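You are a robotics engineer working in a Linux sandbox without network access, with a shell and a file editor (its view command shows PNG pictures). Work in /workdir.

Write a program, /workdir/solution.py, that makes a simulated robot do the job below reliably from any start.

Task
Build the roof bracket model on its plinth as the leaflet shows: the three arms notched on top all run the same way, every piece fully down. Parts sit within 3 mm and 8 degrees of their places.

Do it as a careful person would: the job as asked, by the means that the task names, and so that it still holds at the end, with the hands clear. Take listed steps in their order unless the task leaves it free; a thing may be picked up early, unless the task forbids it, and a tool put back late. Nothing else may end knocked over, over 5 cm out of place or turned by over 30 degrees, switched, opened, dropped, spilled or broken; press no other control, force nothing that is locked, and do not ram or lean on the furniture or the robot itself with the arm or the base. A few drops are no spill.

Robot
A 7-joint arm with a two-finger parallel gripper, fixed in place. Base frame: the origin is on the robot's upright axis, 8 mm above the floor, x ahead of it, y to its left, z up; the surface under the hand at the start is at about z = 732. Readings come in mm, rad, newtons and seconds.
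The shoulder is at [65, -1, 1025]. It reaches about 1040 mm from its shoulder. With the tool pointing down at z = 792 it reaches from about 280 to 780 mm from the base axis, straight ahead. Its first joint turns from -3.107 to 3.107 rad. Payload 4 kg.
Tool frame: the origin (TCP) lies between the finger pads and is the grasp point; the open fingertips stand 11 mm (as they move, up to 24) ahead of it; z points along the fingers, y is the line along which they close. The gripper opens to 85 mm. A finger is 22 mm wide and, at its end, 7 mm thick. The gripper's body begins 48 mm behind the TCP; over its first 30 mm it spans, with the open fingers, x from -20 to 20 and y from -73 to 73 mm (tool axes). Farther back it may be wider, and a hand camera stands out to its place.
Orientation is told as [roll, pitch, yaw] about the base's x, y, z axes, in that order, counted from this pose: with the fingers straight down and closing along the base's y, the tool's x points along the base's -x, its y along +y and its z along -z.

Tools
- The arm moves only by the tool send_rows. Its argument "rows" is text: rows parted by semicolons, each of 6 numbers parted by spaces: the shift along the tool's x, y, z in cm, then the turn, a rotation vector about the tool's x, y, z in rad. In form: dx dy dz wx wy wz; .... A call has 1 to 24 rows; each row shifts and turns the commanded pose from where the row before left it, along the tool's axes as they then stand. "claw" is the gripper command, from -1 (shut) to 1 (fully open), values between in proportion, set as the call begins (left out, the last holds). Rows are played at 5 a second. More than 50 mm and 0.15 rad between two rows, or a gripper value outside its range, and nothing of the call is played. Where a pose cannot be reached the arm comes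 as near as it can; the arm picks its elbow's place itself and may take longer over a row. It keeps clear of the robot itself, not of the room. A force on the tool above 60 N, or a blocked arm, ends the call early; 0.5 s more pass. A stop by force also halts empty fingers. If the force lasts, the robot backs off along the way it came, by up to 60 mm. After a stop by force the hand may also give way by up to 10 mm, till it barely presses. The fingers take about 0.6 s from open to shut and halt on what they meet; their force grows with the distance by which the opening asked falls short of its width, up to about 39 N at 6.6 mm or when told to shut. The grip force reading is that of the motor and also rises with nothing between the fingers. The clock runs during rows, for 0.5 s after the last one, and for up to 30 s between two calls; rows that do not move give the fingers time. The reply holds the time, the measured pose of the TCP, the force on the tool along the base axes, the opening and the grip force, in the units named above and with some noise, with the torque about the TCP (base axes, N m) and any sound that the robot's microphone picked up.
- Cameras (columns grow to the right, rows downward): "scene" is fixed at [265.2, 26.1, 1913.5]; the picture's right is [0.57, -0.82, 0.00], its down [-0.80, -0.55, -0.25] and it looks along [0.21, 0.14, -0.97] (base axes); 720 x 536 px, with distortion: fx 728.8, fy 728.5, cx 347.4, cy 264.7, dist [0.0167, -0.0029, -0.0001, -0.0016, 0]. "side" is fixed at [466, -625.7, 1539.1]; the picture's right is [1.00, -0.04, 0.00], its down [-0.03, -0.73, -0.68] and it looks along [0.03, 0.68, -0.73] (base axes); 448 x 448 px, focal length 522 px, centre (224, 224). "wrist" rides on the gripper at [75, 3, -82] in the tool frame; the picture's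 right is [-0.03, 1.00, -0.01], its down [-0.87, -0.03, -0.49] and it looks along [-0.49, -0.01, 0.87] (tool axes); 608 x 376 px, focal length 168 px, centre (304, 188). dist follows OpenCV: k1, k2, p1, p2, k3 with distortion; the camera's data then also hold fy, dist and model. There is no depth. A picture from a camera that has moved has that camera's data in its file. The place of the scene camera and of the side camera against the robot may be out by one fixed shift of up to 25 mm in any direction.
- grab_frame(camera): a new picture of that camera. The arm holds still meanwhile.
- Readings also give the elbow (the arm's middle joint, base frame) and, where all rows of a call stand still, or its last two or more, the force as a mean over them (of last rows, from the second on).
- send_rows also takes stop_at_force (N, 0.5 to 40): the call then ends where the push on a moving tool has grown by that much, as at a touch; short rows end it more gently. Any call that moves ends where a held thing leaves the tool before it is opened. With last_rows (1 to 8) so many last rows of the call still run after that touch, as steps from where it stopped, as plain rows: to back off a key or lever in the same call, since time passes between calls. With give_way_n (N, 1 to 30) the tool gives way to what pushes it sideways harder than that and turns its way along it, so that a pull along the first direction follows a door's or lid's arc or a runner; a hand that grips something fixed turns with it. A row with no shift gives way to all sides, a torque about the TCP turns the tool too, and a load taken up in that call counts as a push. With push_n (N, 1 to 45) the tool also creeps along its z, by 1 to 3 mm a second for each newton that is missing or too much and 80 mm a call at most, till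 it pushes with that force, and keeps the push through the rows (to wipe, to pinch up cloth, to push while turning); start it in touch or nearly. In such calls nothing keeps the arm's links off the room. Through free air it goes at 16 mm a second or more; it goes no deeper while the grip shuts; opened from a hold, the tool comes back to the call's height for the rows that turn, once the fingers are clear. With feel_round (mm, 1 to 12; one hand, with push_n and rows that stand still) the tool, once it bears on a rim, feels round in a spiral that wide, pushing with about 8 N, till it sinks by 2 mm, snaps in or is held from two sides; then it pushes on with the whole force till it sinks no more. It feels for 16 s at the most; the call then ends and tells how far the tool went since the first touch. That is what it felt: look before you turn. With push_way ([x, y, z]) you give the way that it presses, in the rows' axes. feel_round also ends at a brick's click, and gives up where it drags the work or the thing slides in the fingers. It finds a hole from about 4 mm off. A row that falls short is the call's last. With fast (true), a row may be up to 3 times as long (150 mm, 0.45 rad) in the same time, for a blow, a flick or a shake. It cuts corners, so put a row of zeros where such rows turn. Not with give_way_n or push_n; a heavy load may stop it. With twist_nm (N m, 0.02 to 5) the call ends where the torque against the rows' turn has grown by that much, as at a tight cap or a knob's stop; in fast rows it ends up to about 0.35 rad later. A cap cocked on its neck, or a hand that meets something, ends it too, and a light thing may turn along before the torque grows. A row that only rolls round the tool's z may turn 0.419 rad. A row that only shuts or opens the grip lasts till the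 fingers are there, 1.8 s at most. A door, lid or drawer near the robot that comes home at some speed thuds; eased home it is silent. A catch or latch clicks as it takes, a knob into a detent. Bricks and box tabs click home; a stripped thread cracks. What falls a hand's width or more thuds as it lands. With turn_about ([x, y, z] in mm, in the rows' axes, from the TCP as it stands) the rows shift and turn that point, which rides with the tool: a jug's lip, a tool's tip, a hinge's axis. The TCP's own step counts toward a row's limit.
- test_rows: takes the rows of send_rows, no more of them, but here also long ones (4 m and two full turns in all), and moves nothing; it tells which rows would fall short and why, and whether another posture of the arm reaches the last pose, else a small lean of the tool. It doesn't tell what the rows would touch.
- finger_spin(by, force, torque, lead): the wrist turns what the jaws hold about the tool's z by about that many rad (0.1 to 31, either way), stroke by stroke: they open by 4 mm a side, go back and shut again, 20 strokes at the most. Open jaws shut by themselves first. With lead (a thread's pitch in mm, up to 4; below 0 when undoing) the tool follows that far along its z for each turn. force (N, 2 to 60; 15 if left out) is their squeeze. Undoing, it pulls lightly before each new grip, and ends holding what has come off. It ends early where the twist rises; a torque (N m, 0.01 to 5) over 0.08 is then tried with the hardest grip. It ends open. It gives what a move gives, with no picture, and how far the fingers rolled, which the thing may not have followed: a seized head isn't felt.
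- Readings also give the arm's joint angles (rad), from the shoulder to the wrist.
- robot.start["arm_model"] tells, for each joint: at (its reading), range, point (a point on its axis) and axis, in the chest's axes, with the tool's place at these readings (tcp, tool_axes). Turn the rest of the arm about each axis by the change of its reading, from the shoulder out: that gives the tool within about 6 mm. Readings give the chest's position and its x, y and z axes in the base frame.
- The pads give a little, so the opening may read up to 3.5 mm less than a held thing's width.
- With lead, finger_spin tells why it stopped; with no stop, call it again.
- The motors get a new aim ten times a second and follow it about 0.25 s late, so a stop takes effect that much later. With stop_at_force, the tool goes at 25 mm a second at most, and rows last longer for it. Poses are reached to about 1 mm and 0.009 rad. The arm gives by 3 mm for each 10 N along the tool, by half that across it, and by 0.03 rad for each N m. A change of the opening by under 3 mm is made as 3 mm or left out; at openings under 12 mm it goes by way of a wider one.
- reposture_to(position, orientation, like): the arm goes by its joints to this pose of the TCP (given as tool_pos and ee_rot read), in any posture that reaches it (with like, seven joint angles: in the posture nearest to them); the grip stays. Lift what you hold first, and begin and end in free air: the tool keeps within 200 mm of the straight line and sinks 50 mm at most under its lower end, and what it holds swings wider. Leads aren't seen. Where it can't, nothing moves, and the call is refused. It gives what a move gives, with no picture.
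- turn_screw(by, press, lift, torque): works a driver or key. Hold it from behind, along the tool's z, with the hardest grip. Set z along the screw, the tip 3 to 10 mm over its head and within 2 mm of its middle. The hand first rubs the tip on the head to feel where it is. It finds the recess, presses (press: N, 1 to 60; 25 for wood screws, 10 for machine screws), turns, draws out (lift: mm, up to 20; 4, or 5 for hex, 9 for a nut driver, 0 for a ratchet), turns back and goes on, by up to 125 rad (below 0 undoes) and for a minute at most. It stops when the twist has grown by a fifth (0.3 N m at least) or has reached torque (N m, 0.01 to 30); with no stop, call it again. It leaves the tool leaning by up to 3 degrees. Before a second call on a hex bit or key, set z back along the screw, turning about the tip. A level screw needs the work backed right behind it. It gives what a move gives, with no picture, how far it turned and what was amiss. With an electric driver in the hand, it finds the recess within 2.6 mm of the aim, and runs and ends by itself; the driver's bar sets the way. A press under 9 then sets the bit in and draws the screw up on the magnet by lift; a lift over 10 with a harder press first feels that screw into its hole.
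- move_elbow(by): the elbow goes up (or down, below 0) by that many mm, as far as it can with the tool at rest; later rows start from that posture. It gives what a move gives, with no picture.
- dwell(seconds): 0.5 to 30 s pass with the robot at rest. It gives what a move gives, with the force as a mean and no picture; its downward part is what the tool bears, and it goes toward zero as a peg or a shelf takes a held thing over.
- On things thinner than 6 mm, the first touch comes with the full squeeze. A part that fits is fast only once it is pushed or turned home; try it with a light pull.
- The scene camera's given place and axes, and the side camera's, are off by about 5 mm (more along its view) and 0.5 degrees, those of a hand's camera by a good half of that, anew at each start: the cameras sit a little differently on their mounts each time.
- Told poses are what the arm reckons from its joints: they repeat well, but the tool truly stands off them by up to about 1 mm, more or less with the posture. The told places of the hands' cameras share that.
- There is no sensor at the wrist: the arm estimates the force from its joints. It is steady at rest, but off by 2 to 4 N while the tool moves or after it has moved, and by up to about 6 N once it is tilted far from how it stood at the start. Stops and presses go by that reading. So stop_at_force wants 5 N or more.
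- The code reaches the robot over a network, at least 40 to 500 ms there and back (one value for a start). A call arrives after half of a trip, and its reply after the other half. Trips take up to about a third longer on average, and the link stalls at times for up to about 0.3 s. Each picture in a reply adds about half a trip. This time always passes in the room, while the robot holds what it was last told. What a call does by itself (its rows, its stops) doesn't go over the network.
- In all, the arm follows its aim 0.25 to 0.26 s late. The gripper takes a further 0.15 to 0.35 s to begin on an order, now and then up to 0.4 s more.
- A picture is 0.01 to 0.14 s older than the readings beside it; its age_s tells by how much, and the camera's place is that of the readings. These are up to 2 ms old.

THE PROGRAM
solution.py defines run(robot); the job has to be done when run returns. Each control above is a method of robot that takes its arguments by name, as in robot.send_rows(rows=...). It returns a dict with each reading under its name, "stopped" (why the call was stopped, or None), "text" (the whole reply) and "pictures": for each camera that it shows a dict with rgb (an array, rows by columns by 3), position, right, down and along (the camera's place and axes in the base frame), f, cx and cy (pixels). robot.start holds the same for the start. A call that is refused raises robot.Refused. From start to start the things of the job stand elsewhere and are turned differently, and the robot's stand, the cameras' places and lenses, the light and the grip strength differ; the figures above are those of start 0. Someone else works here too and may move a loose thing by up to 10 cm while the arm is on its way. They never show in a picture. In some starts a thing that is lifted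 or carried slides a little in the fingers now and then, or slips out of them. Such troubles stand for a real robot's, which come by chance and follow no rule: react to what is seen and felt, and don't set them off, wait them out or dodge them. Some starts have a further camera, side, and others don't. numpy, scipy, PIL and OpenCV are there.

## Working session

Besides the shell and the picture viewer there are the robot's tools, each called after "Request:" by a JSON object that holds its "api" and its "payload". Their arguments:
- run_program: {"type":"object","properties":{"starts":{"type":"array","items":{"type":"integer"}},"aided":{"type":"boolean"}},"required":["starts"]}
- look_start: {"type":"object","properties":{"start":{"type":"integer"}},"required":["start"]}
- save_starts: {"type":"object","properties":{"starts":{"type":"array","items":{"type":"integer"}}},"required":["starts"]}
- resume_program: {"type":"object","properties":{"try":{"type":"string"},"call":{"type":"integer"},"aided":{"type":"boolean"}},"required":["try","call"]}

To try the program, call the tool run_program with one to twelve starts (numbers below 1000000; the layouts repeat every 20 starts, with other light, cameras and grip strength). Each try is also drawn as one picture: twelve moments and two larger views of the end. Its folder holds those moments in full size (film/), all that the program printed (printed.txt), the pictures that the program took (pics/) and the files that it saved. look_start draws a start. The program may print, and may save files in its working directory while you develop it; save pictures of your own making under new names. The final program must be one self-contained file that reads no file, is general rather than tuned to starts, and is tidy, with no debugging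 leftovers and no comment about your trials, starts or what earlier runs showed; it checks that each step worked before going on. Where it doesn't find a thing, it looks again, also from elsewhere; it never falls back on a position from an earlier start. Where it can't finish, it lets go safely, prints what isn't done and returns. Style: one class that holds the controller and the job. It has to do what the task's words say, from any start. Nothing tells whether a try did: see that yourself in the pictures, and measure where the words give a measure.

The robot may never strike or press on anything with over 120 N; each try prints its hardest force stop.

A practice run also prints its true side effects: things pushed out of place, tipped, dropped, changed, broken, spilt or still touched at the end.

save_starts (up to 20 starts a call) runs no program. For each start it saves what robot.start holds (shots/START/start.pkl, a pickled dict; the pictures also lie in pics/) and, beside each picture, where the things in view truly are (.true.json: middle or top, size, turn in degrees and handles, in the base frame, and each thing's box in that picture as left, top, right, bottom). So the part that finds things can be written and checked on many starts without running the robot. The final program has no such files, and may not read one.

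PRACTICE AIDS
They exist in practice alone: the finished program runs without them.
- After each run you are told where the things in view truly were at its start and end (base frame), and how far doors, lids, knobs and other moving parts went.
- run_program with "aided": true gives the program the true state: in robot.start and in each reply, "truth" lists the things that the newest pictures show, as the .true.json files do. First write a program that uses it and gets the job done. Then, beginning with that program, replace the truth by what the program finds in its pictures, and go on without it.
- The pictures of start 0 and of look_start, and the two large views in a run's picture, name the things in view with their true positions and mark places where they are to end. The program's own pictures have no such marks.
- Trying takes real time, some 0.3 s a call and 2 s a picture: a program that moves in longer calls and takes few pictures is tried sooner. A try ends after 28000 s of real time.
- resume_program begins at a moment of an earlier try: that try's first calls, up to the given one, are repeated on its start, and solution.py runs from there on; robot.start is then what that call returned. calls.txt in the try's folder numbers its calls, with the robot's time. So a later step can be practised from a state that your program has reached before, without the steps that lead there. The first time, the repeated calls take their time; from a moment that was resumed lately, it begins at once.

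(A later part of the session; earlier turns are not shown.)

```bash
cd /workdir && sed -n 1,520p p2.py
```

```text
# ---------------------------------------------------------------- the job

class Builder:
    """Holds the arm's controller, what is known of the table, and the building steps."""

    TOOL_ZERO = np.diag([-1.0, 1, -1, 1])
    TOOL_DOWN = np.diag([1.0, -1, -1, 1])
    WRIST_REACH = (258.0, 716.0)
    SURVEY_HEIGHT = 300.0
    SWEEPS = ((530, 1), (600, -1), (430, 1))
    PLINTH_VIEWS = ((2.3, 170, 60, 0, 0), (1.5, 115, 0, 0.3, 0), (0.8, 105, -40, 0, 0),
                    (0, 115, 0, -0.3, 0), (-0.8, 105, 40, 0, 0), (-1.5, 115, 0, 0.3, 0),
                    (-2.3, 170, -60, 0, 0))
    CLOSE_RANGE = 235.0
    ROLL_OVER = 1.02
    FEEL_SHIFTS = ((0, 0), (0.8, 0), (-0.8, 0), (0.4, 0.8), (-0.4, -0.8), (1.6, 0), (-1.6, 0),
                   (-0.7, 0.8), (0.7, -0.8))

    def __init__(self, robot):
        self.robot = robot
        start = robot.start
        model = start["arm_model"]
        joints = np.array(model["point"] + [model["tcp"]]) + start["chest position"]
        self.shoulder = np.r_[joints[0, :2], joints[1, 2]]
        self.links = norm(np.diff(joints[[1, 3, 5, 7]], axis=0), axis=1)
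        self.held = None
        self.note(start)
        self.aim, self.lags = self.tool, []
        self.mount = self.half_view = None
        self.camera_fix = np.eye(4)
        self.table, self.scale, self.tones = TABLE_GUESS, 1.0, Record(table=1.0, stone=1.0)
        self.plinth = self.leaflet = self.work_area = None
        self.loose, self.places, self.hints, self.landings = [], [], [], []
        self.shaken, self.fallen = False, set()
        self.misses = self.vain_effort = self.top_step = 0
        self.twist_play = 0.022
        self.random = np.random.default_rng(0)

    def shape(self, kind):
        return shape_of(kind, round(self.scale, 4))

    def middle(self, piece):
        return apply(piece.pose, self.shape(piece.kind).middle)

    def model(self):
        """The plinth and the pieces that stand on it."""
        return [piece for piece in [self.plinth] + [place.piece for place in self.places] if piece]

    def waiting(self):
        return [place for place in self.places if not place.piece]

    def next_places(self):
        waiting = self.waiting()
        return [place for place in waiting if place.step == waiting[0].step]

    def whim(self):
        """A random cost that varies the choices once attempts have failed."""
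        return self.random.uniform(0, np.clip(self.misses - 1, 0, 4))

    def forget(self, piece):
        self.loose = [other for other in self.loose if other is not piece]

    def lose(self, kind, spot):
        """Notes that a piece fell near a spot and may now lie in any way."""
        self.fallen.add(family(kind))
        self.hints.append(spot)

    # ------------------------------------------------------------ moving

    def note(self, reply):
        self.tool = pose(reply["tool_pos"], Rotation.from_euler("xyz", reply["ee_rot"]).as_rotvec())
        self.tool = self.aim = self.tool @ self.TOOL_ZERO
        self.width, self.joints = reply["grip_width"], np.array(reply["joint angles"])
        self.push = reply["wrist_force"][2]
        if self.held and (self.width < self.held.width - 4 or "left the tool" in reply["text"]):
            kind, self.held = self.held.kind, None
            self.lose(kind, np.r_[self.tool[:2, 3], self.table])
            raise RuntimeError(f"the {kind} slipped out of the fingers")

    def move(self, *goals, step=45.0, rest=0, **options):
        """Moves straight through the poses. False if the robot stopped on the way.

        Rows count from the commanded pose, which is not told. It is reckoned along as the
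        aim, and drawn to the measured pose after long moves lest small errors add up.
        """
        rows, now = [], self.aim
        for goal in goals:
            change = offset(now, goal)
            count = int(max(norm(change[:3]) / step, norm(change[3:]) / 0.14)) + 1
            for _ in range(count):
                rows.append(np.r_[change[:3] @ now[:3, :3] / 10, change[3:] @ now[:3, :3]] / count)
                now = moved(now, change[:3] / count, change[3:] / count)
        rows += [np.zeros(6)] * rest
        lags, self.lags = self.lags if step <= 6 else [], []
        for first in range(0, len(rows), 24):
            text = ";".join(" ".join(f"{x:.5f}" for x in row) for row in rows[first:first + 24])
            reply = self.robot.send_rows(rows=text, **options)
            self.note(reply)
            if reply["stopped"]:
                return False
            if "out of reach" in reply["text"]:
                raise RuntimeError("the arm fell short of a pose")
        if step > 6:
            lag = offset(self.tool, now)
            now = moved(now, np.clip(lag[:3], -1, 1) - lag[:3], -0.15 * lag[3:])
        self.aim, self.lags = now, lags + [offset(self.tool, now)]
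        return True

    def creep(self, goal, force=7, longest_step=6):
        """Moves gently to a pose, making up for the arm's mean error in its last short moves."""
        lag = sum(self.lags, np.zeros(6)) / (len(self.lags) + 0.25)
        goal = moved(goal, np.clip(lag[:3], -4, 4), lag[5] * UP)
        step = np.clip(norm(offset(self.aim, goal)[:3]) / 5, 1, longest_step)
        return self.move(goal, step=step, stop_at_force=force)

    def sink(self, goal, force):
        """Creeps down to a pose. False if something held the tool up."""
        if self.creep(goal, force, 1) and self.tool[2, 3] < goal[2, 3] + 1.3:
            return True
        self.lags = []
        return False

    def settle(self, goal, lever=0):
        """Comes down to a pose, anew from another side while the joints' friction leaves it off.

        The error counts as it is at a lever's length to either side of the TCP.
        """
        for attempt, tolerance in enumerate((0.35, 0.4, 0.45, 0.55)):
            if not self.creep(goal):
                return False
            error = offset(goal, self.tool)
            if norm(error[:2]) + lever * abs(error[5]) < tolerance + lever / 200:
                return True
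            self.creep(moved(goal, 2 * UP if lever else 4 * UP + 2 * heading(2.4 * attempt)))
        return self.creep(goal)

    def set_opening(self, width):
        self.move(self.aim, claw=float(np.clip(2 * width / FULL_OPEN - 1, -1, 1)))

    def posture(self, tool):
        """Joint angles, elbow and wrist for a pose with the elbow up; None near a limit."""
        upper, fore, hand = self.links
        wrist = apply(tool, (0, 0, -hand))
        line = wrist - self.shoulder
        if not self.WRIST_REACH[0] - 3 < norm(line) < self.WRIST_REACH[1] + 3:
            return None
        bearing = np.arctan2(line[1], line[0])
        bend = np.arccos((line @ line - upper ** 2 - fore ** 2) / (2 * upper * fore))
        lean = np.arccos(line[2] / norm(line)) - np.arctan2(fore * np.sin(bend),
                                                            upper + fore * np.cos(bend))
        rest = pose(turn=(0, -lean - bend, 0)) @ spin(-bearing) @ tool
        twist, nod = np.arctan2(rest[1, 2], rest[0, 2]), tilt_of(rest)
        roll = wrap(PI - np.arctan2(rest[2, 1], -rest[2, 0]))
        if abs(twist) > 1.5 or not 0.12 < nod < 1.95 or abs(roll) > 2.7:
            return None
        elbow = self.shoulder + upper * (np.sin(lean) * heading(bearing) + np.cos(lean) * UP)
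        return Record(joints=[bearing, lean, 0.0, bend, -twist, nod, roll], elbow=elbow,
                      wrist=wrist, strain=(roll / 2.7) ** 4 + twist ** 2 / 3 + ramp(bend, 2.1, 2.4))

    def to_polar(self, tool):
        """Bearing, radius, height, roll and two leans of a pose, as seen from the shoulder."""
        line = tool[:3, 3] - self.shoulder
        bearing = np.arctan2(line[1], line[0])
        local = spin(-bearing) @ tool @ self.TOOL_DOWN
        axis = np.cross(UP, local[:3, 2])
        lean = axis * tilt_of(local) / max(norm(axis), 1e-9)
        roll = yaw_of(pose(turn=-lean) @ local)
        return np.array([bearing, norm(line[:2]), tool[2, 3], roll, lean[0], lean[1]])

    def from_polar(self, bearing, radius, height, roll, *lean):
        spot = np.r_[self.shoulder[:2], height] + radius * heading(bearing)
        return (pose(spot, bearing * UP) @ pose(turn=(*lean, 0) if lean else (0, 0, 0))
                @ spin(roll) @ self.TOOL_DOWN)

    def into_reach(self, tool):
        """The pose, drawn in or pushed out level so that the wrist can be there."""
        line = apply(tool, (0, 0, -self.links[2])) - self.shoulder
        limits = np.sqrt(np.maximum(np.square(self.WRIST_REACH) - line[2] ** 2, 240 ** 2))
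        level = norm(line[:2])
        return moved(tool, np.r_[line[:2], 0] * (np.clip(level, *limits) / level - 1))

    def obstacles(self, pieces):
        """Points on the given pieces and on the leaflet."""
        clouds = [apply(piece.pose, self.shape(piece.kind).skin) for piece in pieces]
        if self.leaflet is not None:
            shares = list(product(np.linspace(-0.03, 1.03, 36), np.linspace(0, 1.04, 26)))
            clouds.append(apply(self.leaflet, sheet_points(shares)))
        return np.vstack(clouds + [np.zeros((1, 3))])

    def planned(self, step):
        """The pieces of the model up to a step, as the leaflet has them."""
        return [Record(kind=place.kind, pose=self.plinth.pose @ place.pose, place=place)
                for place in self.places if place.step <= step]

    def surroundings(self, but=None):
        """What to keep clear of; a piece that is missing after a fall may lie on the model."""
        pieces = [piece for piece in self.model() + self.loose if piece is not but]
        if self.fallen and self.unseen():
            pieces += self.planned(self.top_step + 2)
        return self.obstacles(pieces)

    def clearance(self, tool, width, points, held=None):
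        """Room between the arm and the points or the table; below 0 if it can't be there."""
        arm = self.posture(tool)
        if arm is None:
            return -1.0
        forearm = arm.elbow - arm.wrist
        high = points[points[:, 2] > arm.wrist[2] - 100] - arm.wrist
        nearest = np.clip(high @ forearm / (forearm @ forearm), 0, 1)[:, None] * forearm
        room = norm(high - nearest, axis=1).min(initial=200) - 72
        bodies = [(tool, hand_shape(round(width)), hand_boxes(width, margin=5))]
        if held:
            shape = self.shape(held.kind)
            bodies.append((tool @ held.grip, shape, [(shape.low, shape.high)]))
        for frame, shape, boxes in bodies:
            local = apply(inv(frame), points)
            local = local[(abs(local[:, 0]) < 165) & (abs(local[:, 1]) < 110)]
            room = min(room, lowest(shape, frame) - self.table,
                       *(box_distance(local, low, high) for low, high in boxes))
        return room

    def way_through(self, stops, height):
        """Poses round the base through four stops, rising to a height between the middle two."""
        corners = [self.to_polar(stops[i]) for i in (0, 1, 1, 2, 2, 3)]
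        for corner in corners[2:4]:
            corner[2] = max(corner[2], height)
        for a, b in zip(corners, corners[1:]):
            change = b - a
            length = norm(change[:3] * (max(a[1], b[1]), 1, 1))
            turn = abs(change[0] + change[3]) + norm(change[4:])
            count = int(np.ceil(max(length / 30, turn / 0.13)))
            for i in range(count):
                yield self.into_reach(self.from_polar(*(a + change * (i + 1) / count)))

    def route(self, start, goal, width, held, points):
        """The lowest way that keeps clear of the points, if need be out from under the model.

        It may be as tight as its ends are only where it is nearly straight over them.
        """
        ends = [(end, max(1, self.clearance(self.into_reach(end), width, points, held)))
                for end in (start, goal)]
        centre, best, most = self.plinth.pose if self.plinth else start, None, 0
        for reaches in sorted(product((0, 70, 140), repeat=2), key=sum):
            outs = [moved(end, reach * heading(np.arctan2(*offset(centre, end)[1::-1])))
                    for end, reach in zip((start, goal), reaches)]
            for height in np.arange(min(start[2, 3], goal[2, 3]), self.table + 450, 30):
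                way, ease = [], 1
                for tool in self.way_through([start, *outs, goal], height):
                    way.append(tool)
                    wanted = min(15, *(room + 0.3 * norm(offset(end, tool) * (1, 1, 0, 99, 99, 99))
                                       for end, room in ends))
                    ease = min(ease, self.clearance(tool, width, points, held) / wanted)
                    if ease <= most:
                        break
                else:
                    best, most = way[:-1] + [goal], ease
                    if ease > 0.85:
                        return best
        return best

    def way_to(self, goal):
        """A clear way for the hand to a pose, if need be first up from where it is, or None."""
        hand, points = (self.width, self.held), self.surroundings()
        if way := self.route(self.aim, goal, *hand, points):
            return way
        above = self.into_reach(moved(self.aim, max(0, self.table + 300 - self.aim[2, 3]) * UP))
        down = self.route(above, goal, *hand, points)
        up = down and self.route(self.aim, above, *hand, self.obstacles(self.model() + self.loose))
        return up and up + down

    def follow(self, way):
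        if not self.move(*way, rest=1):
            raise RuntimeError("the hand was stopped on its way")
        if abs(self.joints[2]) > 0.55 and not self.held:
            with suppress(self.robot.Refused):
                self.note(self.robot.move_elbow(by=150))
            self.move(way[-1], rest=1)

    def travel(self, goal):
        way = self.way_to(goal)
        if way is None:
            raise RuntimeError("there is no clear way for the hand")
        self.follow(way)

    def take_posture(self):
        """Lifts the hand over everything and there brings the arm into its elbow-up posture."""
        unwind = np.clip(self.joints[6], -1.6, 1.6) - self.joints[6]
        height = self.table + self.SURVEY_HEIGHT + 100
        self.move(self.into_reach(moved(self.aim, (height - self.aim[2, 3]) * UP, unwind * UP)))
        bearing, _, _, roll, *_ = self.to_polar(self.aim)
        tool = self.from_polar(bearing, 440, height, np.clip(roll, -1.6, 1.6))
        angles = Rotation.from_matrix((tool @ self.TOOL_ZERO)[:3, :3]).as_euler("xyz")
        self.note(self.robot.reposture_to(position=tool[:3, 3].tolist(),
                                          orientation=angles.tolist(),
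                                          like=np.array(self.posture(tool).joints).tolist()))

    # ------------------------------------------------------------ looking

    def look(self):
        picture = self.robot.grab_frame(camera="wrist")["pictures"]["wrist"]
        axes = Rotation.from_matrix(np.c_[picture["right"], picture["down"], picture["along"]])
        told = pose(picture["position"], axes.as_rotvec())
        if self.mount is None:
            self.mount, self.half_view = inv(self.tool) @ told, picture["cy"] / picture["f"]
        return Record(rgb=picture["rgb"], contrast=contrast_of(picture["rgb"]), focal=picture["f"],
                      centre=np.array([picture["cx"], picture["cy"]]) - 0.5, told=told,
                      camera=told @ self.camera_fix, tool=told @ inv(self.mount), width=self.width)

    def views_from(self, tools, room=12):
        """Pictures from those of the poses that the hand can get to, each taken when asked for."""
        points = self.surroundings()
        for tool in tools:
            if self.clearance(tool, self.width, points, self.held) > room:
                if way := self.way_to(tool):
                    self.follow(way)
                    yield self.look()

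    def blockers(self, view, but=None):
        """The solids of the model and of the held piece, which may hide edges."""
        pairs = [(piece.kind, piece.pose) for piece in self.model() if piece is not but]
        if self.held and self.held is not but:
            pairs.append((self.held.kind, view.tool @ self.held.grip))
        return [(self.shape(kind).faces, where) for kind, where in pairs]

    def sweep(self, radius, side):
        """Pictures from high up along an arc over the work."""
        scene = self.robot.start["pictures"]["scene"]
        drop = (self.table - scene["position"][2]) / scene["along"][2]
        line = scene["position"] + drop * scene["along"] - self.shoulder
        bearings = np.arctan2(line[1], line[0]) + np.linspace(-1.05, 1.05, 8)
        if self.to_polar(self.aim)[0] > bearings.mean():
            bearings = bearings[::-1]
        self.set_opening(14)
        return self.views_from(
            self.from_polar(bearing, radius, self.table + self.SURVEY_HEIGHT, side * PI / 2)
            for bearing in bearings)

    def measure_table_colour(self, view):
        steps = np.linspace(-150, 150, 30)
        below = np.stack(np.meshgrid(steps, steps, [0]), -1)[:, :, 0]
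        pixels = sample(view.rgb, project(view, below + np.r_[view.tool[:2, 3], self.table]))
        pixels = pixels.reshape(-1, 3).astype(np.float32)
        order = np.argsort(pixels.sum(1))
        self.tones.table = np.median(pixels[order[len(order) // 2:]], axis=0)

    def measure_stone_colour(self, view):
        region = silhouette(view, self.shape("plinth").solids, self.plinth.pose) & ~hand_mask(view)
        tone = np.median(view.rgb[region] / self.tones.table, axis=0)
        self.tones.stone = tone / tone.mean()

    def patches(self, view, mask, least, most):
        """The middles of a mask's patches that lie near the table and have such an area."""
        count, labels, stats, _ = cv2.connectedComponentsWithStats(mask.astype(np.uint8))
        eye, found = view.camera[:3, 3], []
        for index in range(1, count):
            if stats[index, cv2.CC_STAT_AREA] < 30:
                continue
            spots = onto_level(view, np.argwhere(labels == index)[:, ::-1], self.table + 18)
            depth, height = (spots - eye) @ view.camera[:3, 2], eye[2] - self.table - 18
            areas = depth ** 3 / (height * view.focal ** 2)
            spot = np.average(spots, axis=0, weights=areas)
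            if (least < areas.sum() < most and norm(spot[:2] - eye[:2]) < 1.3 * height
                    and 170 < norm(spot[:2] - self.shoulder[:2]) < 960):
                found.append((areas.sum(), np.r_[spot[:2], self.table]))
        return [spot for _, spot in sorted(found, key=lambda pair: -pair[0])]

    def find_plinth(self, views, scales):
        """The best fit of the plinth in any of the views, with its scale and view, or None."""
        fits = []
        for view, level in product(views, (0.2, 0.55)):
            hand = hand_mask(view)
            stone = cv2.blur(colour_maps(view, self.tones)[STONE] * ~hand, (3, 3)) > level
            core = cv2.blur(stone.astype(np.float32), (21, 21)) > 0.8
            evidence = np.where(hand, 0, 2.0 * stone - 1).astype(np.float32)
            for spot, scale in product(self.patches(view, core, 3000, 32000), scales):
                shape = shape_of("plinth", scale)
                guesses = [pose(spot, yaw * UP) for yaw in np.arange(0, PI / 2, 0.08)]
                matches = match_outline(view, evidence, shape, guesses, 35)
                guess = max(matches, key=lambda match: match.cover).pose
                fit = fit_pose([(view, [])], shape, guess, (8, 8, 4, 1e-4, 1e-4, 0.1))
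                if fit.support > 0.48 and fit.seen > 60:
                    fits.append(Record(**vars(fit), scale=scale, view=view))
        return max(fits, key=lambda fit: fit.score, default=None)

    def find_leaflet(self, views):
        """Places the leaflet where its drawings show as ink and its blanks as paper."""
        inks = []
        for view in views:
            grey = cv2.GaussianBlur(view.rgb.min(2).astype(np.float32), (0, 0), 1)
            paper = cv2.morphologyEx(grey, cv2.MORPH_CLOSE, np.ones((41, 41)))
            ink = np.clip(4 * (paper - grey) / (paper + 20) - 0.4, 0, 1) * ~hand_mask(view)
            inks.append(cv2.GaussianBlur(ink, (0, 0), 4))
        marks = sheet_points(DRAWINGS + BLANKS)

        def best_of(spots, yaws):
            results = []
            for yaw in yaws:
                points = spots[:, None] + apply(spin(yaw), marks)
                ink = np.sqrt(0.05 + sum(sample(image, project(view, points))
                                         for view, image in zip(views, inks)))
                scores = ink[:, :len(DRAWINGS)].mean(1) - ink[:, len(DRAWINGS):].mean(1)
                results.append((scores.max(), yaw, spots[scores.argmax()]))
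            return max(results, key=lambda result: result[0])

        bearing = self.to_polar(self.plinth.pose @ self.TOOL_DOWN)[0]
        behind = pose(np.r_[self.plinth.pose[:2, 3], self.table], bearing * UP)
        area = apply(behind, box(np.arange(0, 480, 12), np.arange(-380, 380, 12), [0]))
        _, yaw, spot = best_of(area, bearing + np.arange(-0.9, 0.9, 0.06))
        near = box(np.arange(-14, 15, 2), np.arange(-14, 15, 2), [0])
        score, yaw, spot = best_of(spot + near, yaw + np.arange(-0.07, 0.075, 0.01))
        return pose(spot, yaw * UP) if score > 0.15 else None

    def calibrate(self, views, reaches):
        """Fits the plinth's place and size and the camera's seat on the hand to all views."""
        spread = np.array([20, 20, 15, 0.2, 0.06, 3, 3, 5, 0.005, 0.005, 0.005])
        for reach in reaches:
            rows, origin = [], self.plinth.pose[:3, 3]
            for view in views:
                edges = find_edges(view, self.shape("plinth"), self.plinth.pose, [], reach)
                if edges:
                    arms, slopes = edges.spots - origin, edges.slopes @ view.camera[:3, :3]
                    rows.append(np.c_[edges.slopes, np.cross(arms, edges.slopes)[:, 2],
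                                      (arms * edges.slopes).sum(1), -slopes,
                                      np.cross(slopes, apply(inv(view.camera), edges.spots)),
                                      edges.miss, edges.weight])
            rows = np.vstack(rows)
            drift = np.r_[np.zeros(5), offset(np.eye(4), self.camera_fix)]
            step = robust_step(rows[:, :11], rows[:, 11], rows[:, 12], spread, drift, reach)
            self.plinth.pose = moved(self.plinth.pose, step[:3], step[3] * UP)
            self.scale *= 1 + step[4]
            self.camera_fix = self.camera_fix @ pose(step[5:8], step[8:])
            for view in views:
                view.camera = view.told @ self.camera_fix
        self.table = self.plinth.pose[2, 3]

    def outline_guesses(self, view, evidence, kind, spot, turns):
        """The likeliest poses that cover a spot, for a piece that lies in one of these turns."""
        shape, guesses = self.shape(kind), []
        for turn in turns:
            period = symmetry(kind) if norm(turn) in (0, PI) else 2 * PI
            count = int(period / min(0.27, 8 / shape.radius)) + 1
            poses = [resting_pose(shape, turn, period * i / count, spot) for i in range(count)]
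            matches = match_outline(view, evidence, shape, poses, 10 + shape.radius / 2)
            covers = np.array([match.cover for match in matches])
            peaks = (covers >= np.roll(covers, 1)) & (covers >= np.roll(covers, -1))
            peaks |= kind == "column" and not any(turn)
            for match in [matches[i] for i in np.argsort(-covers) if peaks[i]][:9]:
                near = apply(inv(match.pose), [spot + 10 * UP])
                if match.fill > 0.2 and box_distance(near, shape.low, shape.high) < 25:
                    guesses.append(Record(**vars(match), kind=kind, tipped=any(turn)))
        most = max([guess.cover for guess in guesses], default=0)
        return [guess for guess in guesses if guess.cover > (0.8 if guess.tipped else 0.6) * most]

    def recognise(self, view, colours, hidden, colour, spot):
        """The piece of that colour that best explains the picture near a spot, or None."""
        evidence = (np.maximum(2 * colours[colour], 0.7 * colours[:STONE].max(0)) - 1) * ~hidden
        sights, pieces = [(view, self.blockers(view))], []
        distance = norm(spot - view.camera[:3, 3])
        for kind in (kind for kind in self.likenesses() if COLOUR[kind] == colour):
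            ways = 1 if distance > self.CLOSE_RANGE else 2 if "beam" in kind else None
            turns = resting_turns(kind)[:ways]
            for guess in self.outline_guesses(view, evidence, kind, spot, turns):
                fit = fit_pose(sights, self.shape(kind), guess.pose,
                               (5, 5, 0.3, 0.002, 0.002, 0.3), (3, 2, 1.5, 1.5))
                if fit.support > 0.55 and not self.in_plinth(kind, fit.pose):
                    pieces.append(Record(**vars(guess) | vars(fit), view=view, range=distance))
        most = max([piece.cover for piece in pieces], default=1)
        return max(pieces, default=None,
                   key=lambda piece: piece.support + 0.5 * piece.cover / most - 0.04 * piece.tipped)

    def likenesses(self):
        """The kinds that a loose piece may look like; an overturned beam looks like its partner."""
        return list(dict.fromkeys(
            place.kind for place in self.places
            if not place.piece or family(place.kind) in self.fallen & {"beam"}))

    def in_plinth(self, kind, where):
        """Whether a piece so posed would stick in the plinth, so that the pose can't be true."""
        core = apply(inv(self.plinth.pose) @ where, self.shape(kind).core)
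        return (outside(self.shape("plinth").faces[0], core) < -4).any()

    def upright(self, piece):
        return tilt_of(piece.pose) < 0.1 and piece.pose[2, 3] < self.table + 4

    def measure_again(self, view, colours, hidden, piece):
        """A loose piece as a closer picture shows it, or None."""
        spot = np.r_[self.middle(piece)[:2], self.table]
        fit = fit_pose([(view, self.blockers(view))], self.shape(piece.kind), piece.pose,
                       (3, 3, 0.3, 0.002, 0.002, 0.1))
        same = Record(**vars(fit), kind=piece.kind, view=view,
                      range=min(piece.range, norm(spot - view.camera[:3, 3])))
        if piece.range:
            fresh = self.recognise(view, colours, hidden, COLOUR[piece.kind], spot)
            if fresh and fresh.support > same.support + 0.03:
                return fresh
        return same if same.support > 0.55 else None

    def lower_or_upper(self, view, piece, expected):
        """Settles an arm's kind by whether the picture shows a notch in its top.

        Once a beam has fallen, the notch tells instead which way up the expected beam lies.
        """
        either_way_up = family(piece.kind) in self.fallen & {"beam"}
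        if either_way_up and tilt_of(piece.pose) > 3:
            self.take_for_partner(piece)
        if self.upright(piece):
            scores = {kind: fit_pose([(view, self.blockers(view))], self.shape(kind), piece.pose,
                                     (1, 1, 0.1, 1e-3, 1e-3, 0.01), (1.5, 1.5)).score
                      for kind in self.likenesses() if family(kind) == family(piece.kind)}
            piece.kind = max(scores, key=lambda kind: scores[kind] + 3 * (kind == piece.kind),
                             default=piece.kind)
        if either_way_up and piece.kind not in expected and partner(piece.kind) in expected:
            self.take_for_partner(piece)

    def take_for_partner(self, beam):
        """Tells a beam anew as the other beam turned over, which looks just the same."""
        middle = pose(self.shape(beam.kind).middle)
        beam.kind = partner(beam.kind)
```

```bash
cd /workdir && sed -n 521,1020p p2.py
```

```text
        beam.pose = beam.pose @ middle @ pose(turn=(PI, 0, 0)) @ inv(middle)

    def showing(self, view, colours, hidden, piece):
        """The share of a piece that is in view, and the share of that which has its colour."""
        shape = self.shape(piece.kind)
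        pixels = project(view, apply(piece.pose, shape.middle + 0.9 * (shape.skin - shape.middle)))
        share = sample((~hidden).astype(np.float32), pixels[None]).mean()
        region = silhouette(view, shape.solids, piece.pose) & ~hidden
        return share, colours[COLOUR[piece.kind]][region].sum() / max(region.sum(), 1)

    def update_table(self, view):
        """Brings the list of loose pieces up to date with a picture."""
        colours, hidden = colour_maps(view, self.tones), hand_mask(view)
        for piece in self.model()[1:]:
            if self.showing(view, colours, hidden, piece)[0] > 0:
                hidden |= silhouette(view, self.shape(piece.kind).solids, piece.pose, 2)
        for shares in DRAWINGS:
            corners = sheet_points(shares + box((-0.1, 0.1), (-0.12, 0.17), [0])[:, :2])
            if apply(inv(view.camera) @ self.leaflet, corners)[:, 2].min() > 10:
                hidden |= silhouette(view, [corners], self.leaflet)
        explained = hidden.copy()

        def keep(piece, expected=()):
            if piece.view is view and is_bar(piece.kind):
                self.lower_or_upper(view, piece, expected)
            self.loose.append(piece)
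            explained[silhouette(view, self.shape(piece.kind).solids, piece.pose, 3)] = True

        known, self.loose = self.loose, []
        for piece in known:
            share, coloured = self.showing(view, colours, hidden, piece)
            spot = np.r_[self.middle(piece)[:2], self.table]
            kind, line = piece.kind, spot - view.camera[:3, 3]
            if share < 0.02:
                self.loose.append(piece)
            elif share < 0.5 or norm(line[:2]) > max(-1.3 * line[2], 180):
                keep(piece)
            elif coloured > 0.35 or self.still_there(piece, view):
                if norm(line) < max(self.CLOSE_RANGE, 0.9 * piece.range):
                    fresh = self.measure_again(view, colours, hidden, piece)
                    if fresh and (share > 0.85 or family(fresh.kind) == family(piece.kind)):
                        piece = fresh
                keep(piece, [kind])
        plain = colours[STONE:].max(0) > 0
        for colour in (RED, GREEN, BLUE, ORANGE):
            tried, tinted = [], surrounded(colours[colour] > 0.9, plain, 0.12)
            while spots := [spot for spot in self.patches(view, tinted & ~explained, 300, 22000)
                            if all(norm(spot - other) > 3 for other in tried)]:
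                tried.append(spots[0])
                if piece := self.recognise(view, colours * ~explained, hidden, colour, spots[0]):
                    share, coloured = self.showing(view, colours, hidden, piece)
                    alone = all(norm(self.middle(piece) - self.middle(other)) > 18
                                for other in self.loose)
                    if share > 0.8 and coloured > 0.5 and alone:
                        keep(piece, self.unseen())
            clear = surrounded(tinted & ~explained, plain * ~hidden, 0.5)
            self.hints[:0] = self.patches(view, clear, 450, 12000)

    def evidence_for(self, view, kind):
        """How well each pixel agrees with a piece of a kind being there, from -1 to 1."""
        colours, hand = colour_maps(view, self.tones), hand_mask(view)
        evidence = (2 * colours[hues_of(kind)].max(0) - 1) * ~hand
        for piece in self.model()[1:] + self.loose:
            if self.showing(view, colours, hand, piece)[0] > 0:
                region = silhouette(view, self.shape(piece.kind).solids, piece.pose, 1)
                top = 0.1 if COLOUR[piece.kind] in hues_of(kind) else 1
                evidence[region] = np.clip(evidence[region], -0.3, top)
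        return evidence

    def find_fallen(self, kind, spot, views):
        """A piece that lies in any way near a spot, also on other things, or None.

        A fit is often in the right spot with the wrong face up, so all faces are tried there.
        """
        shape, evidence = self.shape(kind), [self.evidence_for(view, kind) for view in views]
        sights = [(view, self.blockers(view)) for view in views]
        guess, others = pose(spot - shape.middle), []
        for reach in (70, 12, 12):
            fit = search_pose(sights, evidence, shape, guess,
                              (reach, reach, reach / 2, PI, PI, PI), self.random, others)
            covered = [image[silhouette(view, shape.solids, fit.pose)]
                       for view, image in zip(views, evidence)]
            if all((values > 0.5).sum() <= 0.3 * len(values) for values in covered):
                return None
            guess, middle = fit.pose, fit.pose @ pose(shape.middle)
            others = [middle @ pose(turn=turn) for turn in Rotation.create_group("O").as_rotvec()]
            others += [pose(middle[:3, 3], yaw * UP) for yaw in np.arange(0, PI, 0.2)]
        if fit.support > 0.56 and fit.seen > 40:
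            return Record(**vars(fit), kind=kind, view=None, range=0)
        return None

    def look_at(self, spot, distance=170.0, unlike=()):
        """Takes a picture of a spot from a clear pose, turned away from the given poses."""
        options = []
        bearing, _, _, roll_now, _, _ = self.to_polar(moved(self.aim, spot - self.aim[:3, 3]))
        for extra, lean, roll in product((0, 50, 110), (0, -0.3, -0.55, 0.3),
                                         np.linspace(-2.4, 2.4, 9)):
            tool = self.from_polar(bearing, 0, 0, roll, 0, lean)
            sight = apply(tool @ self.mount, (0, -0.15 * (distance + extra), distance + extra))
            tool = moved(tool, spot - sight)
            alike = sum(max(0, 1.2 - norm(offset(tool, other)[3:])) for other in unlike)
            cost = extra / 25 + 4 * abs(lean) + abs(roll - roll_now) / 3 + 4 * alike
            if arm := self.posture(tool):
                options.append((cost + arm.strain + self.whim(), tool))
        options.sort(key=lambda option: option[0])
        view = next(self.views_from(tool for _, tool in options), None)
        if view is None:
            raise RuntimeError("the camera can't get a view of a piece")
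        return view

    def look_round(self, spot, count, distance=170.0):
        views = []
        for _ in range(count):
            views.append(self.look_at(spot, distance, [view.tool for view in views]))
        return views

    def overview(self):
        """Sweeps over the table until the plinth and the leaflet are found. Gives the views."""
        views, self.camera_fix = [], np.eye(4)
        for radius, side in self.SWEEPS:
            views += self.sweep(radius, side)
            self.measure_table_colour(views[3])
            found = self.find_plinth(views, (0.9, 0.95, 1.0, 1.05, 1.1))
            if found:
                self.plinth, self.scale = Record(kind="plinth", pose=found.pose), found.scale
                self.measure_stone_colour(found.view)
                self.calibrate([found.view], (3, 2))
                self.calibrate(views, (9, 7, 5, 3, 2))
                self.leaflet = self.find_leaflet(views)
                if self.leaflet is not None:
                    return views
        raise RuntimeError("the plinth and the leaflet were not both found")

    def circle_plinth(self):
        """Close pictures of the plinth from all sides."""
        self.set_opening(FULL_OPEN)
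        tools, centre = [], self.plinth.pose[:3, 3]
        bearing = self.to_polar(self.plinth.pose @ self.TOOL_DOWN)[0]
        for roll, height, aside, *lean in self.PLINTH_VIEWS:
            tool = self.from_polar(bearing, 0, 0, roll, *lean)
            tools.append(self.into_reach(moved(tool, centre - apply(tool, (15, aside, height)))))
        return list(self.views_from(tools, 25))

    def survey(self):
        """Calibrates the hand camera on the plinth, anew if that is moved, and finds the pieces."""
        for _ in range(4):
            far = self.overview()
            close = self.circle_plinth()
            self.calibrate(far + close, (9, 7, 5, 3, 2, 1.5, 1.5))
            if all(self.refit(self.plinth, [view], [1.5]).support > 0.4 for view in close):
                break
        else:
            raise RuntimeError("the pictures of the plinth don't agree")
        self.plan_places()
        for view in far + close:
            self.update_table(view)
        corners = self.obstacles(self.model() + self.loose)
        corners = corners[corners[:, 2] < self.table + 10, :2]
        self.work_area = ConvexHull(corners).equations

    # ------------------------------------------------------------ picking

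    def holds_on(self, piece, to_build):
        """Where the pads can take a piece: the axis they close along, its width there, the spot.

        Holds to build with keep the fingers off the slot or crossing that takes the piece.
        A tipped arm is held by its upper edge, so that it can be rolled out of the fingers.
        """
        if piece.kind == "column":
            return [(axis, 44, (0, 0, 30)) for axis in (0, 1)]
        if piece.kind == "cap":
            return ([(0, 54, (0, y, 16)) for y in (-5, 5)]
                    + [(1, 54, (x, 0, 16)) for x in (-5, 5)])
        if piece.kind == "block":
            height = 14 if tilt_of(piece.pose) < 2.4 else 8
            ends = [] if to_build else [(0, 32, (0, y, height - 1)) for y in (-5, 5)]
            return [(1, 32, (0, 0, height))] + ends
        if to_build:
            out = 34 if family(piece.kind) == "beam" else 26
            return [(1, 20, (x, 0, 23)) for x in (-out, out)]
        farthest = HALF_LENGTH[family(piece.kind)] - 30
        spots = [x for x in (-26, 26, -55, 55, -90, 90) if abs(x) < farthest]
        if tilt_of(piece.pose) < 0.8:
            return [(1, 20, (x, 0, z)) for x in spots for z in (16, 23)]
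        edge = 9.5 * np.sign(piece.pose[2, 1])
        return [(2, 28, (x, edge, 14)) for x in spots] + [(1, 20, (x, 0, -1)) for x in spots]

    def grips(self, piece, to_build):
        """Ways to grip a piece where it lies, easiest first."""
        pitches = np.arange(-3, 4) * 0.14 if to_build else np.arange(-10, 11) * PI / 28
        rolls = (0,) if to_build else np.arange(-4, 5) * 0.1
        options = []
        for (axis, width, spot), way in product(self.holds_on(piece, to_build), (-1, 1)):
            closing, width = way * piece.pose[:3, axis], width * self.scale
            if piece.kind == "column" and tilt_of(piece.pose) > 0.8:
                closing = way * heading(np.arctan2(piece.pose[0, 2], -piece.pose[1, 2]))
            if abs(closing[2]) > 0.6:
                continue
            across = heading(np.arctan2(closing[0], -closing[1]))
            above = pose(apply(piece.pose, np.array(spot) * self.scale))
            above[:3, :3] = np.c_[across, closing, np.cross(across, closing)]
            for pitch, roll, tool in self.leaning_tools(piece, above, width, pitches, rolls):
                if arm := self.posture(tool):
                    grip = inv(tool) @ piece.pose
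                    cost = norm(spot[:2]) / 20 + 5 * abs(pitch) + 15 * abs(roll) + arm.strain
                    if to_build and is_bar(piece.kind):
                        cost += self.end_cost(piece.kind, grip)
                    if cost < np.inf:
                        options.append(Record(kind=piece.kind, tool=tool, width=width, grip=grip,
                                              cost=cost + self.whim()))
        return sorted(options, key=lambda option: option.cost)

    def leaning_tools(self, piece, hold, width, pitches, rolls):
        """Tool poses that lean from a hold, keep off the ground and have both pads on the piece."""
        shape = self.shape(piece.kind)
        edges = apply(piece.pose, shape.edges[:, 0])
        flanks = [edges[side * apply(inv(hold), edges)[:, 1] > width / 2 - 2] for side in (-1, 1)]
        for pitch, roll in product(pitches, rolls):
            depth = 8 - 8 * min(abs(pitch), 0.5) + width / 2 * abs(roll)
            tool = (hold @ pose(turn=(0, pitch, 0)) @ pose(turn=(roll, 0, 0))
                    @ pose((0, 0, depth - tip_ahead(width))))
            lack = lowest(shape, piece.pose) + 3 - lowest(hand_shape(round(width + 7)), tool)
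            tool = tool @ pose((0, 0, np.clip(lack / tool[2, 2], -20, 0)))
            sides = [apply(inv(tool), flank) for flank in flanks]
            if all(((abs(x) < 6) & (z < tip_ahead(width) - 3)).any() for x, _, z in
                   (side.T for side in sides)):
                yield pitch, roll, tool

    def end_cost(self, kind, grip):
        """How poorly the camera sees a held arm's end, the only mark along an upper arm."""
        high = self.shape(kind).high
        end = max(apply(grip, [high * (1, 0, 1), high * (-1, 0, 1)]), key=lambda spot: spot[0])
        _, down, along = apply(inv(self.mount), end)
        if "upper" in kind and -down > 0.94 * self.half_view * along:
            return np.inf
        return abs(end[0] - self.mount[0, 3] - 8) / 20

    def free_grips(self, grips, points):
        """Those of the grips that the hand has room for, each with the opening to come with."""
        for grip in grips:
            for spare in (18, 7):
                grip.opening = grip.width + spare
                stages = [(grip.tool, grip.opening, None), (grip.tool, grip.width, None),
                          (grip.tool @ pose((0, 0, -30)), grip.opening, None),
                          (self.hover(grip), grip.opening, None),
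                          (moved(grip.tool, 25 * UP), grip.width, None),
                          (self.lifted(grip.tool), grip.width, grip)]
                if all(self.clearance(self.into_reach(tool), width, points, held) > 2
                       for tool, width, held in stages):
                    yield grip
                    break

    def seat_for(self, grip, places, points):
        """The place and the pose on it that suit a piece so gripped best, or None."""
        options = []
        for place, turn in product(places, np.arange(0, 6, symmetry(grip.kind))):
            tool = self.plinth.pose @ place.pose @ spin(turn) @ inv(grip.grip)
            if all(self.clearance(moved(tool, rise * UP), grip.width + 8, points) > 0.5
                   for rise in (0, 45)):
                options.append((self.posture(tool).strain, place, turn))
        return min(options, key=lambda option: option[0])[1:] if options else None

    def building_grip(self, piece, places, around, on_model):
        """A grip that takes an upright piece straight to one of the places, or None."""
        if tilt_of(piece.pose) > 0.2:
            return None
        return next((grip for grip in self.free_grips(self.grips(piece, True), around)
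                     if self.seat_for(grip, places, on_model)), None)

    def hover(self, grip):
        return self.into_reach(grip.tool @ pose((-12, 0, -65)))

    def lifted(self, tool):
        return self.into_reach(moved(tool, 50 * UP))

    def rise(self):
        """Lifts the held piece straight up, slowly at first."""
        goal = self.lifted(self.aim)
        self.move(moved(self.aim, 15 * UP), step=4)
        self.move(goal, step=15, rest=1)

    def sight_from_above(self, piece, grip):
        """The piece and its pose as seen from over the grip, or None if it lies otherwise now."""
        self.set_opening(grip.opening)
        self.travel(self.hover(grip))
        view = self.look()
        self.update_table(view)
        stray = not self.upright(piece)
        for other, turn in product(self.loose, np.arange(0, 6, symmetry(piece.kind))):
            change = offset(piece.pose, other.pose @ spin(turn))
            alike = other.kind == piece.kind or stray and family(other.kind) == family(piece.kind)
            if (alike and norm(change[:3]) < 12 and norm(change[3:]) < 0.3
                    and (other.view is view or stray and self.still_there(other, view))):
                return other, other.pose @ spin(turn)
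        self.forget(piece)
        self.hints.append(self.middle(piece))
        return None

    def pick(self, piece, grip):
        """Grips a piece, checks the hold and lifts it. False if it did not lie as expected."""
        self.misses += 1
        sighting = self.sight_from_above(piece, grip)
        if sighting is None:
            return False
        piece, where = sighting
        tool = where @ inv(grip.grip)
        if self.clearance(tool, grip.opening, self.surroundings(but=piece)) < 0.5:
            return False
        self.forget(piece)
        self.hints.append(self.middle(piece))
        if (self.creep(tool @ pose((0, 0, -32)), 12, 12) and self.creep(tool @ pose((0, 0, -6)), 9)
                and self.still_there(piece, self.look()) and self.creep(tool, 9)):
            self.set_opening(grip.width - 7)
            if abs(self.width - grip.width) < 4:
                hold = self.squared(piece.kind, inv(self.tool) @ where)
                self.held = Record(kind=piece.kind, width=self.width, grip=hold, anchor=hold,
                                   changes=[], support=0.75, slid=False)
                self.rise()
                self.measure_held(self.look())
                self.misses -= 1
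                return True
            self.set_opening(grip.opening)
        self.move(tool @ pose((0, 0, -32)), self.hover(grip))
        self.update_table(self.look())
        self.shaken = apart(tool, self.plinth.pose) < 150
        return False

    def still_there(self, piece, view):
        fit = fit_pose([(view, self.blockers(view))], self.shape(piece.kind), piece.pose,
                       (1, 1, 0.5, 0.01, 0.01, 0.03))
        return fit.support > 0.45

    def squared(self, kind, grip):
        """A piece's pose in the tool frame once the pads have centred and squared it."""
        if kind != "column":
            axis = grip[:3, np.abs(grip[1, :3]).argmax()]
            grip = moved(grip, turn=np.cross(axis * np.sign(axis[1]), (0, 1, 0)))
        return moved(grip, (0, -apply(grip, 14 * self.scale * UP)[1], 0))

    def let_go(self, opening):
        """Opens the fingers and draws the hand back."""
        self.held = None
        self.set_opening(opening)
        self.move(self.into_reach(self.aim @ pose((0, 0, -25))), step=10)
        self.move(self.into_reach(moved(self.aim, 35 * UP)))

    def beyond_work(self, points):
        """How far the points reach beyond the area that the things of the job first took up."""
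        return (np.array(points)[:, :2] @ self.work_area[:, :2].T + self.work_area[:, 2]).max()

    def free_spots(self, near, taken):
        """Open spots of the table within easy reach and away from the model, nearest first."""
        spots = [np.r_[self.shoulder[:2], self.table] + radius * heading(bearing)
                 for radius in range(360, 661, 30) for bearing in np.arange(-PI, PI, 30 / radius)]
        spots = [spot for spot in spots if norm(spot - self.plinth.pose[:3, 3]) > 205
                 and self.beyond_work([spot]) < -25
                 and norm(taken[:, :2] - spot[:2], axis=1).min() > 55]
        return sorted(spots, key=lambda spot: norm(spot - near))

    def lies_for(self, kind, now):
        """The turns in which a piece so posed may be laid down, most upright first."""
        tilt = tilt_of(now)
        turns = [turn for turn in resting_turns(kind) if norm(turn) < tilt + 0.2]
        if is_bar(kind) and tilt > 0.8:
            turns.append((round(tilt / (PI / 2)) * PI / 2 - self.ROLL_OVER, 0, 0))
        return sorted(turns, key=norm)

    def drop_for(self, grip, turn):
        """How high over the table a piece so turned has to be let go, for the hand's sake."""
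        tool = resting_pose(self.shape(grip.kind), turn, 0, np.zeros(3)) @ inv(grip.grip)
        if tool[2, 2] > -0.4:
            return np.inf
        return max(0, 1 - lowest(hand_shape(round(grip.width + 4)), tool))

    def parking(self, grip, start, turn, points):
        """A tool pose that lays a piece so gripped down in the open, so turned, or None."""
        shape, low = self.shape(grip.kind), points[points[:, 2] < self.table + 40]
        twins = np.arange(0, 6, symmetry(grip.kind)) if any(turn) else [0]
        turns = [offset(np.eye(4), pose(turn=turn) @ spin(twin))[3:] for twin in twins]
        turns = [turn for turn in turns if self.drop_for(grip, turn) < 5]
        for turn, spot in product(turns, self.free_spots(start[:3, 3], low) if turns else []):
            options, drop = [], self.drop_for(grip, turn)
            for yaw in np.arange(0, 2 * PI, PI / 8):
                where = resting_pose(shape, turn, yaw, spot + drop * UP)
                tool = where @ inv(grip.grip)
                arm = self.posture(tool)
                if (arm and self.beyond_work(apply(where, shape.corners)) < 0
                        and box_distance(apply(inv(where), low), shape.low, shape.high) > 30):
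                    options.append((arm.strain + norm(offset(start, tool)[3:]) / 5, tool))
            for _, tool in sorted(options, key=lambda option: option[0])[:4]:
                backs = [tool, moved(tool, -30 * tool[:3, 2] * (1, 1, 0) + 3 * UP)]
                ends = [tool] + [self.into_reach(back @ pose((0, 0, -30))) for back in backs]
                if (min(self.clearance(end, grip.width + 4, points) for end in ends) > 0.5
                        and self.route(self.lifted(start), self.lifted(tool), grip.width, grip,
                                       points)):
                    return tool
        return None

    def set_down(self):
        """Puts the held piece down on a free spot of the table, as upright as the grip allows."""
        held, points = self.held, self.surroundings()
        start = moved(self.aim, -50 * UP)
        for turn in self.lies_for(held.kind, self.tool @ held.grip):
            tool = self.parking(held, start, turn, points)
            if tool is not None:
                break
        else:
            self.release()
            return
        self.travel(self.lifted(tool))
        if self.creep(moved(tool, 5 * UP), 8):
            self.creep(moved(tool, -8 * UP), 6, 1)
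        piece = Record(kind=held.kind, pose=tool @ held.grip, range=np.inf, view=None)
        self.hints.append(self.middle(piece))
        if turn in resting_turns(held.kind):
            self.loose.append(piece)
            self.let_go(held.width + 10)
        else:
            self.roll_over()
        self.update_table(self.look_at(self.middle(piece)))

    def release(self):
        """Lowers what the hand holds until it touches, in the open if it can, and lets go."""
        if not self.held:
            return
        points, attitude = self.surroundings(), self.to_polar(self.aim)[2:]
        for spot in self.free_spots(self.aim[:3, 3], points)[:12]:
            goal = self.from_polar(*self.to_polar(pose(spot) @ self.TOOL_DOWN)[:2], *attitude)
            if way := self.route(self.aim, self.into_reach(goal), self.width, self.held, points):
                self.move(*way, rest=1)
                break
        self.creep(self.into_reach(moved(self.aim, (self.table - self.aim[2, 3]) * UP)), 12)
        self.lose(self.held.kind, self.tool[:3, 3])
        self.let_go(self.held.width + 10)

    def roll_over(self):
        """Lets go of an arm that leans on an edge, so that it falls upright behind the fingers."""
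        back = -self.tool[:3, 2] * (1, 1, 0)
        width, self.held = self.held.width, None
        self.set_opening(width + 3.5)
        self.creep(moved(self.aim, 28 * back + 3 * UP), 15, 2)
        self.let_go(width + 3.5)

    def shifting_grip(self, piece):
        """A grip with which a piece can be laid in the open, as upright as may be, or None."""
        points = self.surroundings(but=piece)
        grips = list(self.free_grips(self.grips(piece, False), points))
        for turn, grip in product(self.lies_for(piece.kind, piece.pose), grips):
            held = Record(kind=grip.kind, width=grip.width, grip=self.squared(grip.kind, grip.grip))
            if self.parking(held, grip.tool, turn, points) is not None:
                return grip
        return None

    def ways_to_drag(self, piece):
        """Tool poses that touch a piece from above, each with a pull away from the model."""
        shape, others = self.shape(piece.kind), self.surroundings(but=piece)
        edges, touches, options = apply(piece.pose, shape.edges[:, 0]), [], []
        away = np.arctan2(*(self.middle(piece) - self.plinth.pose[:3, 3])[1::-1])
        for lean, side, roll in product(np.arange(7) / 5, np.arange(-5, 6) / 3, range(4)):
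            tool = (spin(away + side) @ pose(turn=(0, lean, 0)) @ spin(roll * PI / 2)
                    @ self.TOOL_DOWN)
            tips = apply(tool, box((-11, 11), (-7, 7), [tip_ahead(0)]))
            touches.append((3 * lean + abs(side) / 2,
                            moved(tool, -tips[tips[:, 2] < tips[:, 2].min() + 1].mean(0))))
        for along, veer in product((-24, 24) if is_bar(piece.kind) else (0,), np.arange(-2, 3) / 2):
            spot, pull = apply(piece.pose, shape.middle + (along, 0, 0)), 55 * heading(away + veer)
            spot[2] = edges[norm((edges - spot)[:, :2], axis=1) < 22, 2].max(initial=spot[2])
            ends = [moved(piece.pose, share * pull + 3 * UP) for share in (0.4, 1)]
            trouble = sum(box_distance(apply(inv(end), others), shape.low, shape.high) < 1
                          for end in ends) + ramp(self.beyond_work([spot + pull]), 0, 90)
            options += [(5 * trouble + abs(veer) + cost + self.whim(), moved(tool, spot), pull)
                        for cost, tool in touches]
        return [option[1:] for option in sorted(options, key=lambda option: option[0])]

    def drag(self, piece):
        """Presses the shut fingers on a piece and draws it from the model. False if it can't."""
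        points = self.surroundings(but=piece)
        if lowest(self.shape(piece.kind), piece.pose) > self.table + 40:
            return False
        for tool, pull in self.ways_to_drag(piece):
            start = self.into_reach(tool @ pose((0, 0, -45)))
            stages = [start] + [moved(tool, shift) for shift in (-UP, pull, pull + 30 * UP)]
            if all(self.clearance(stage, 0, points) > 1.5 for stage in stages):
                self.set_opening(0)
                self.travel(start)
                self.forget(piece)
                self.lose(piece.kind, self.middle(piece) + pull)
                if self.creep(moved(tool, 5 * UP), 8):
                    self.creep(moved(tool, -6 * UP), 6, 1)
                    self.creep(moved(self.tool, -1.5 * UP), 15)
                    self.move(moved(self.aim, pull), step=4, stop_at_force=20)
                self.move(self.into_reach(self.aim @ pose((0, 0, -30))), step=10)
                self.shaken = True
                return True
        return False

    def shift_piece(self, piece):
        """Moves a piece that is tipped or far off into the open, or else one that hems it in."""
        shape = self.shape(piece.kind)
```

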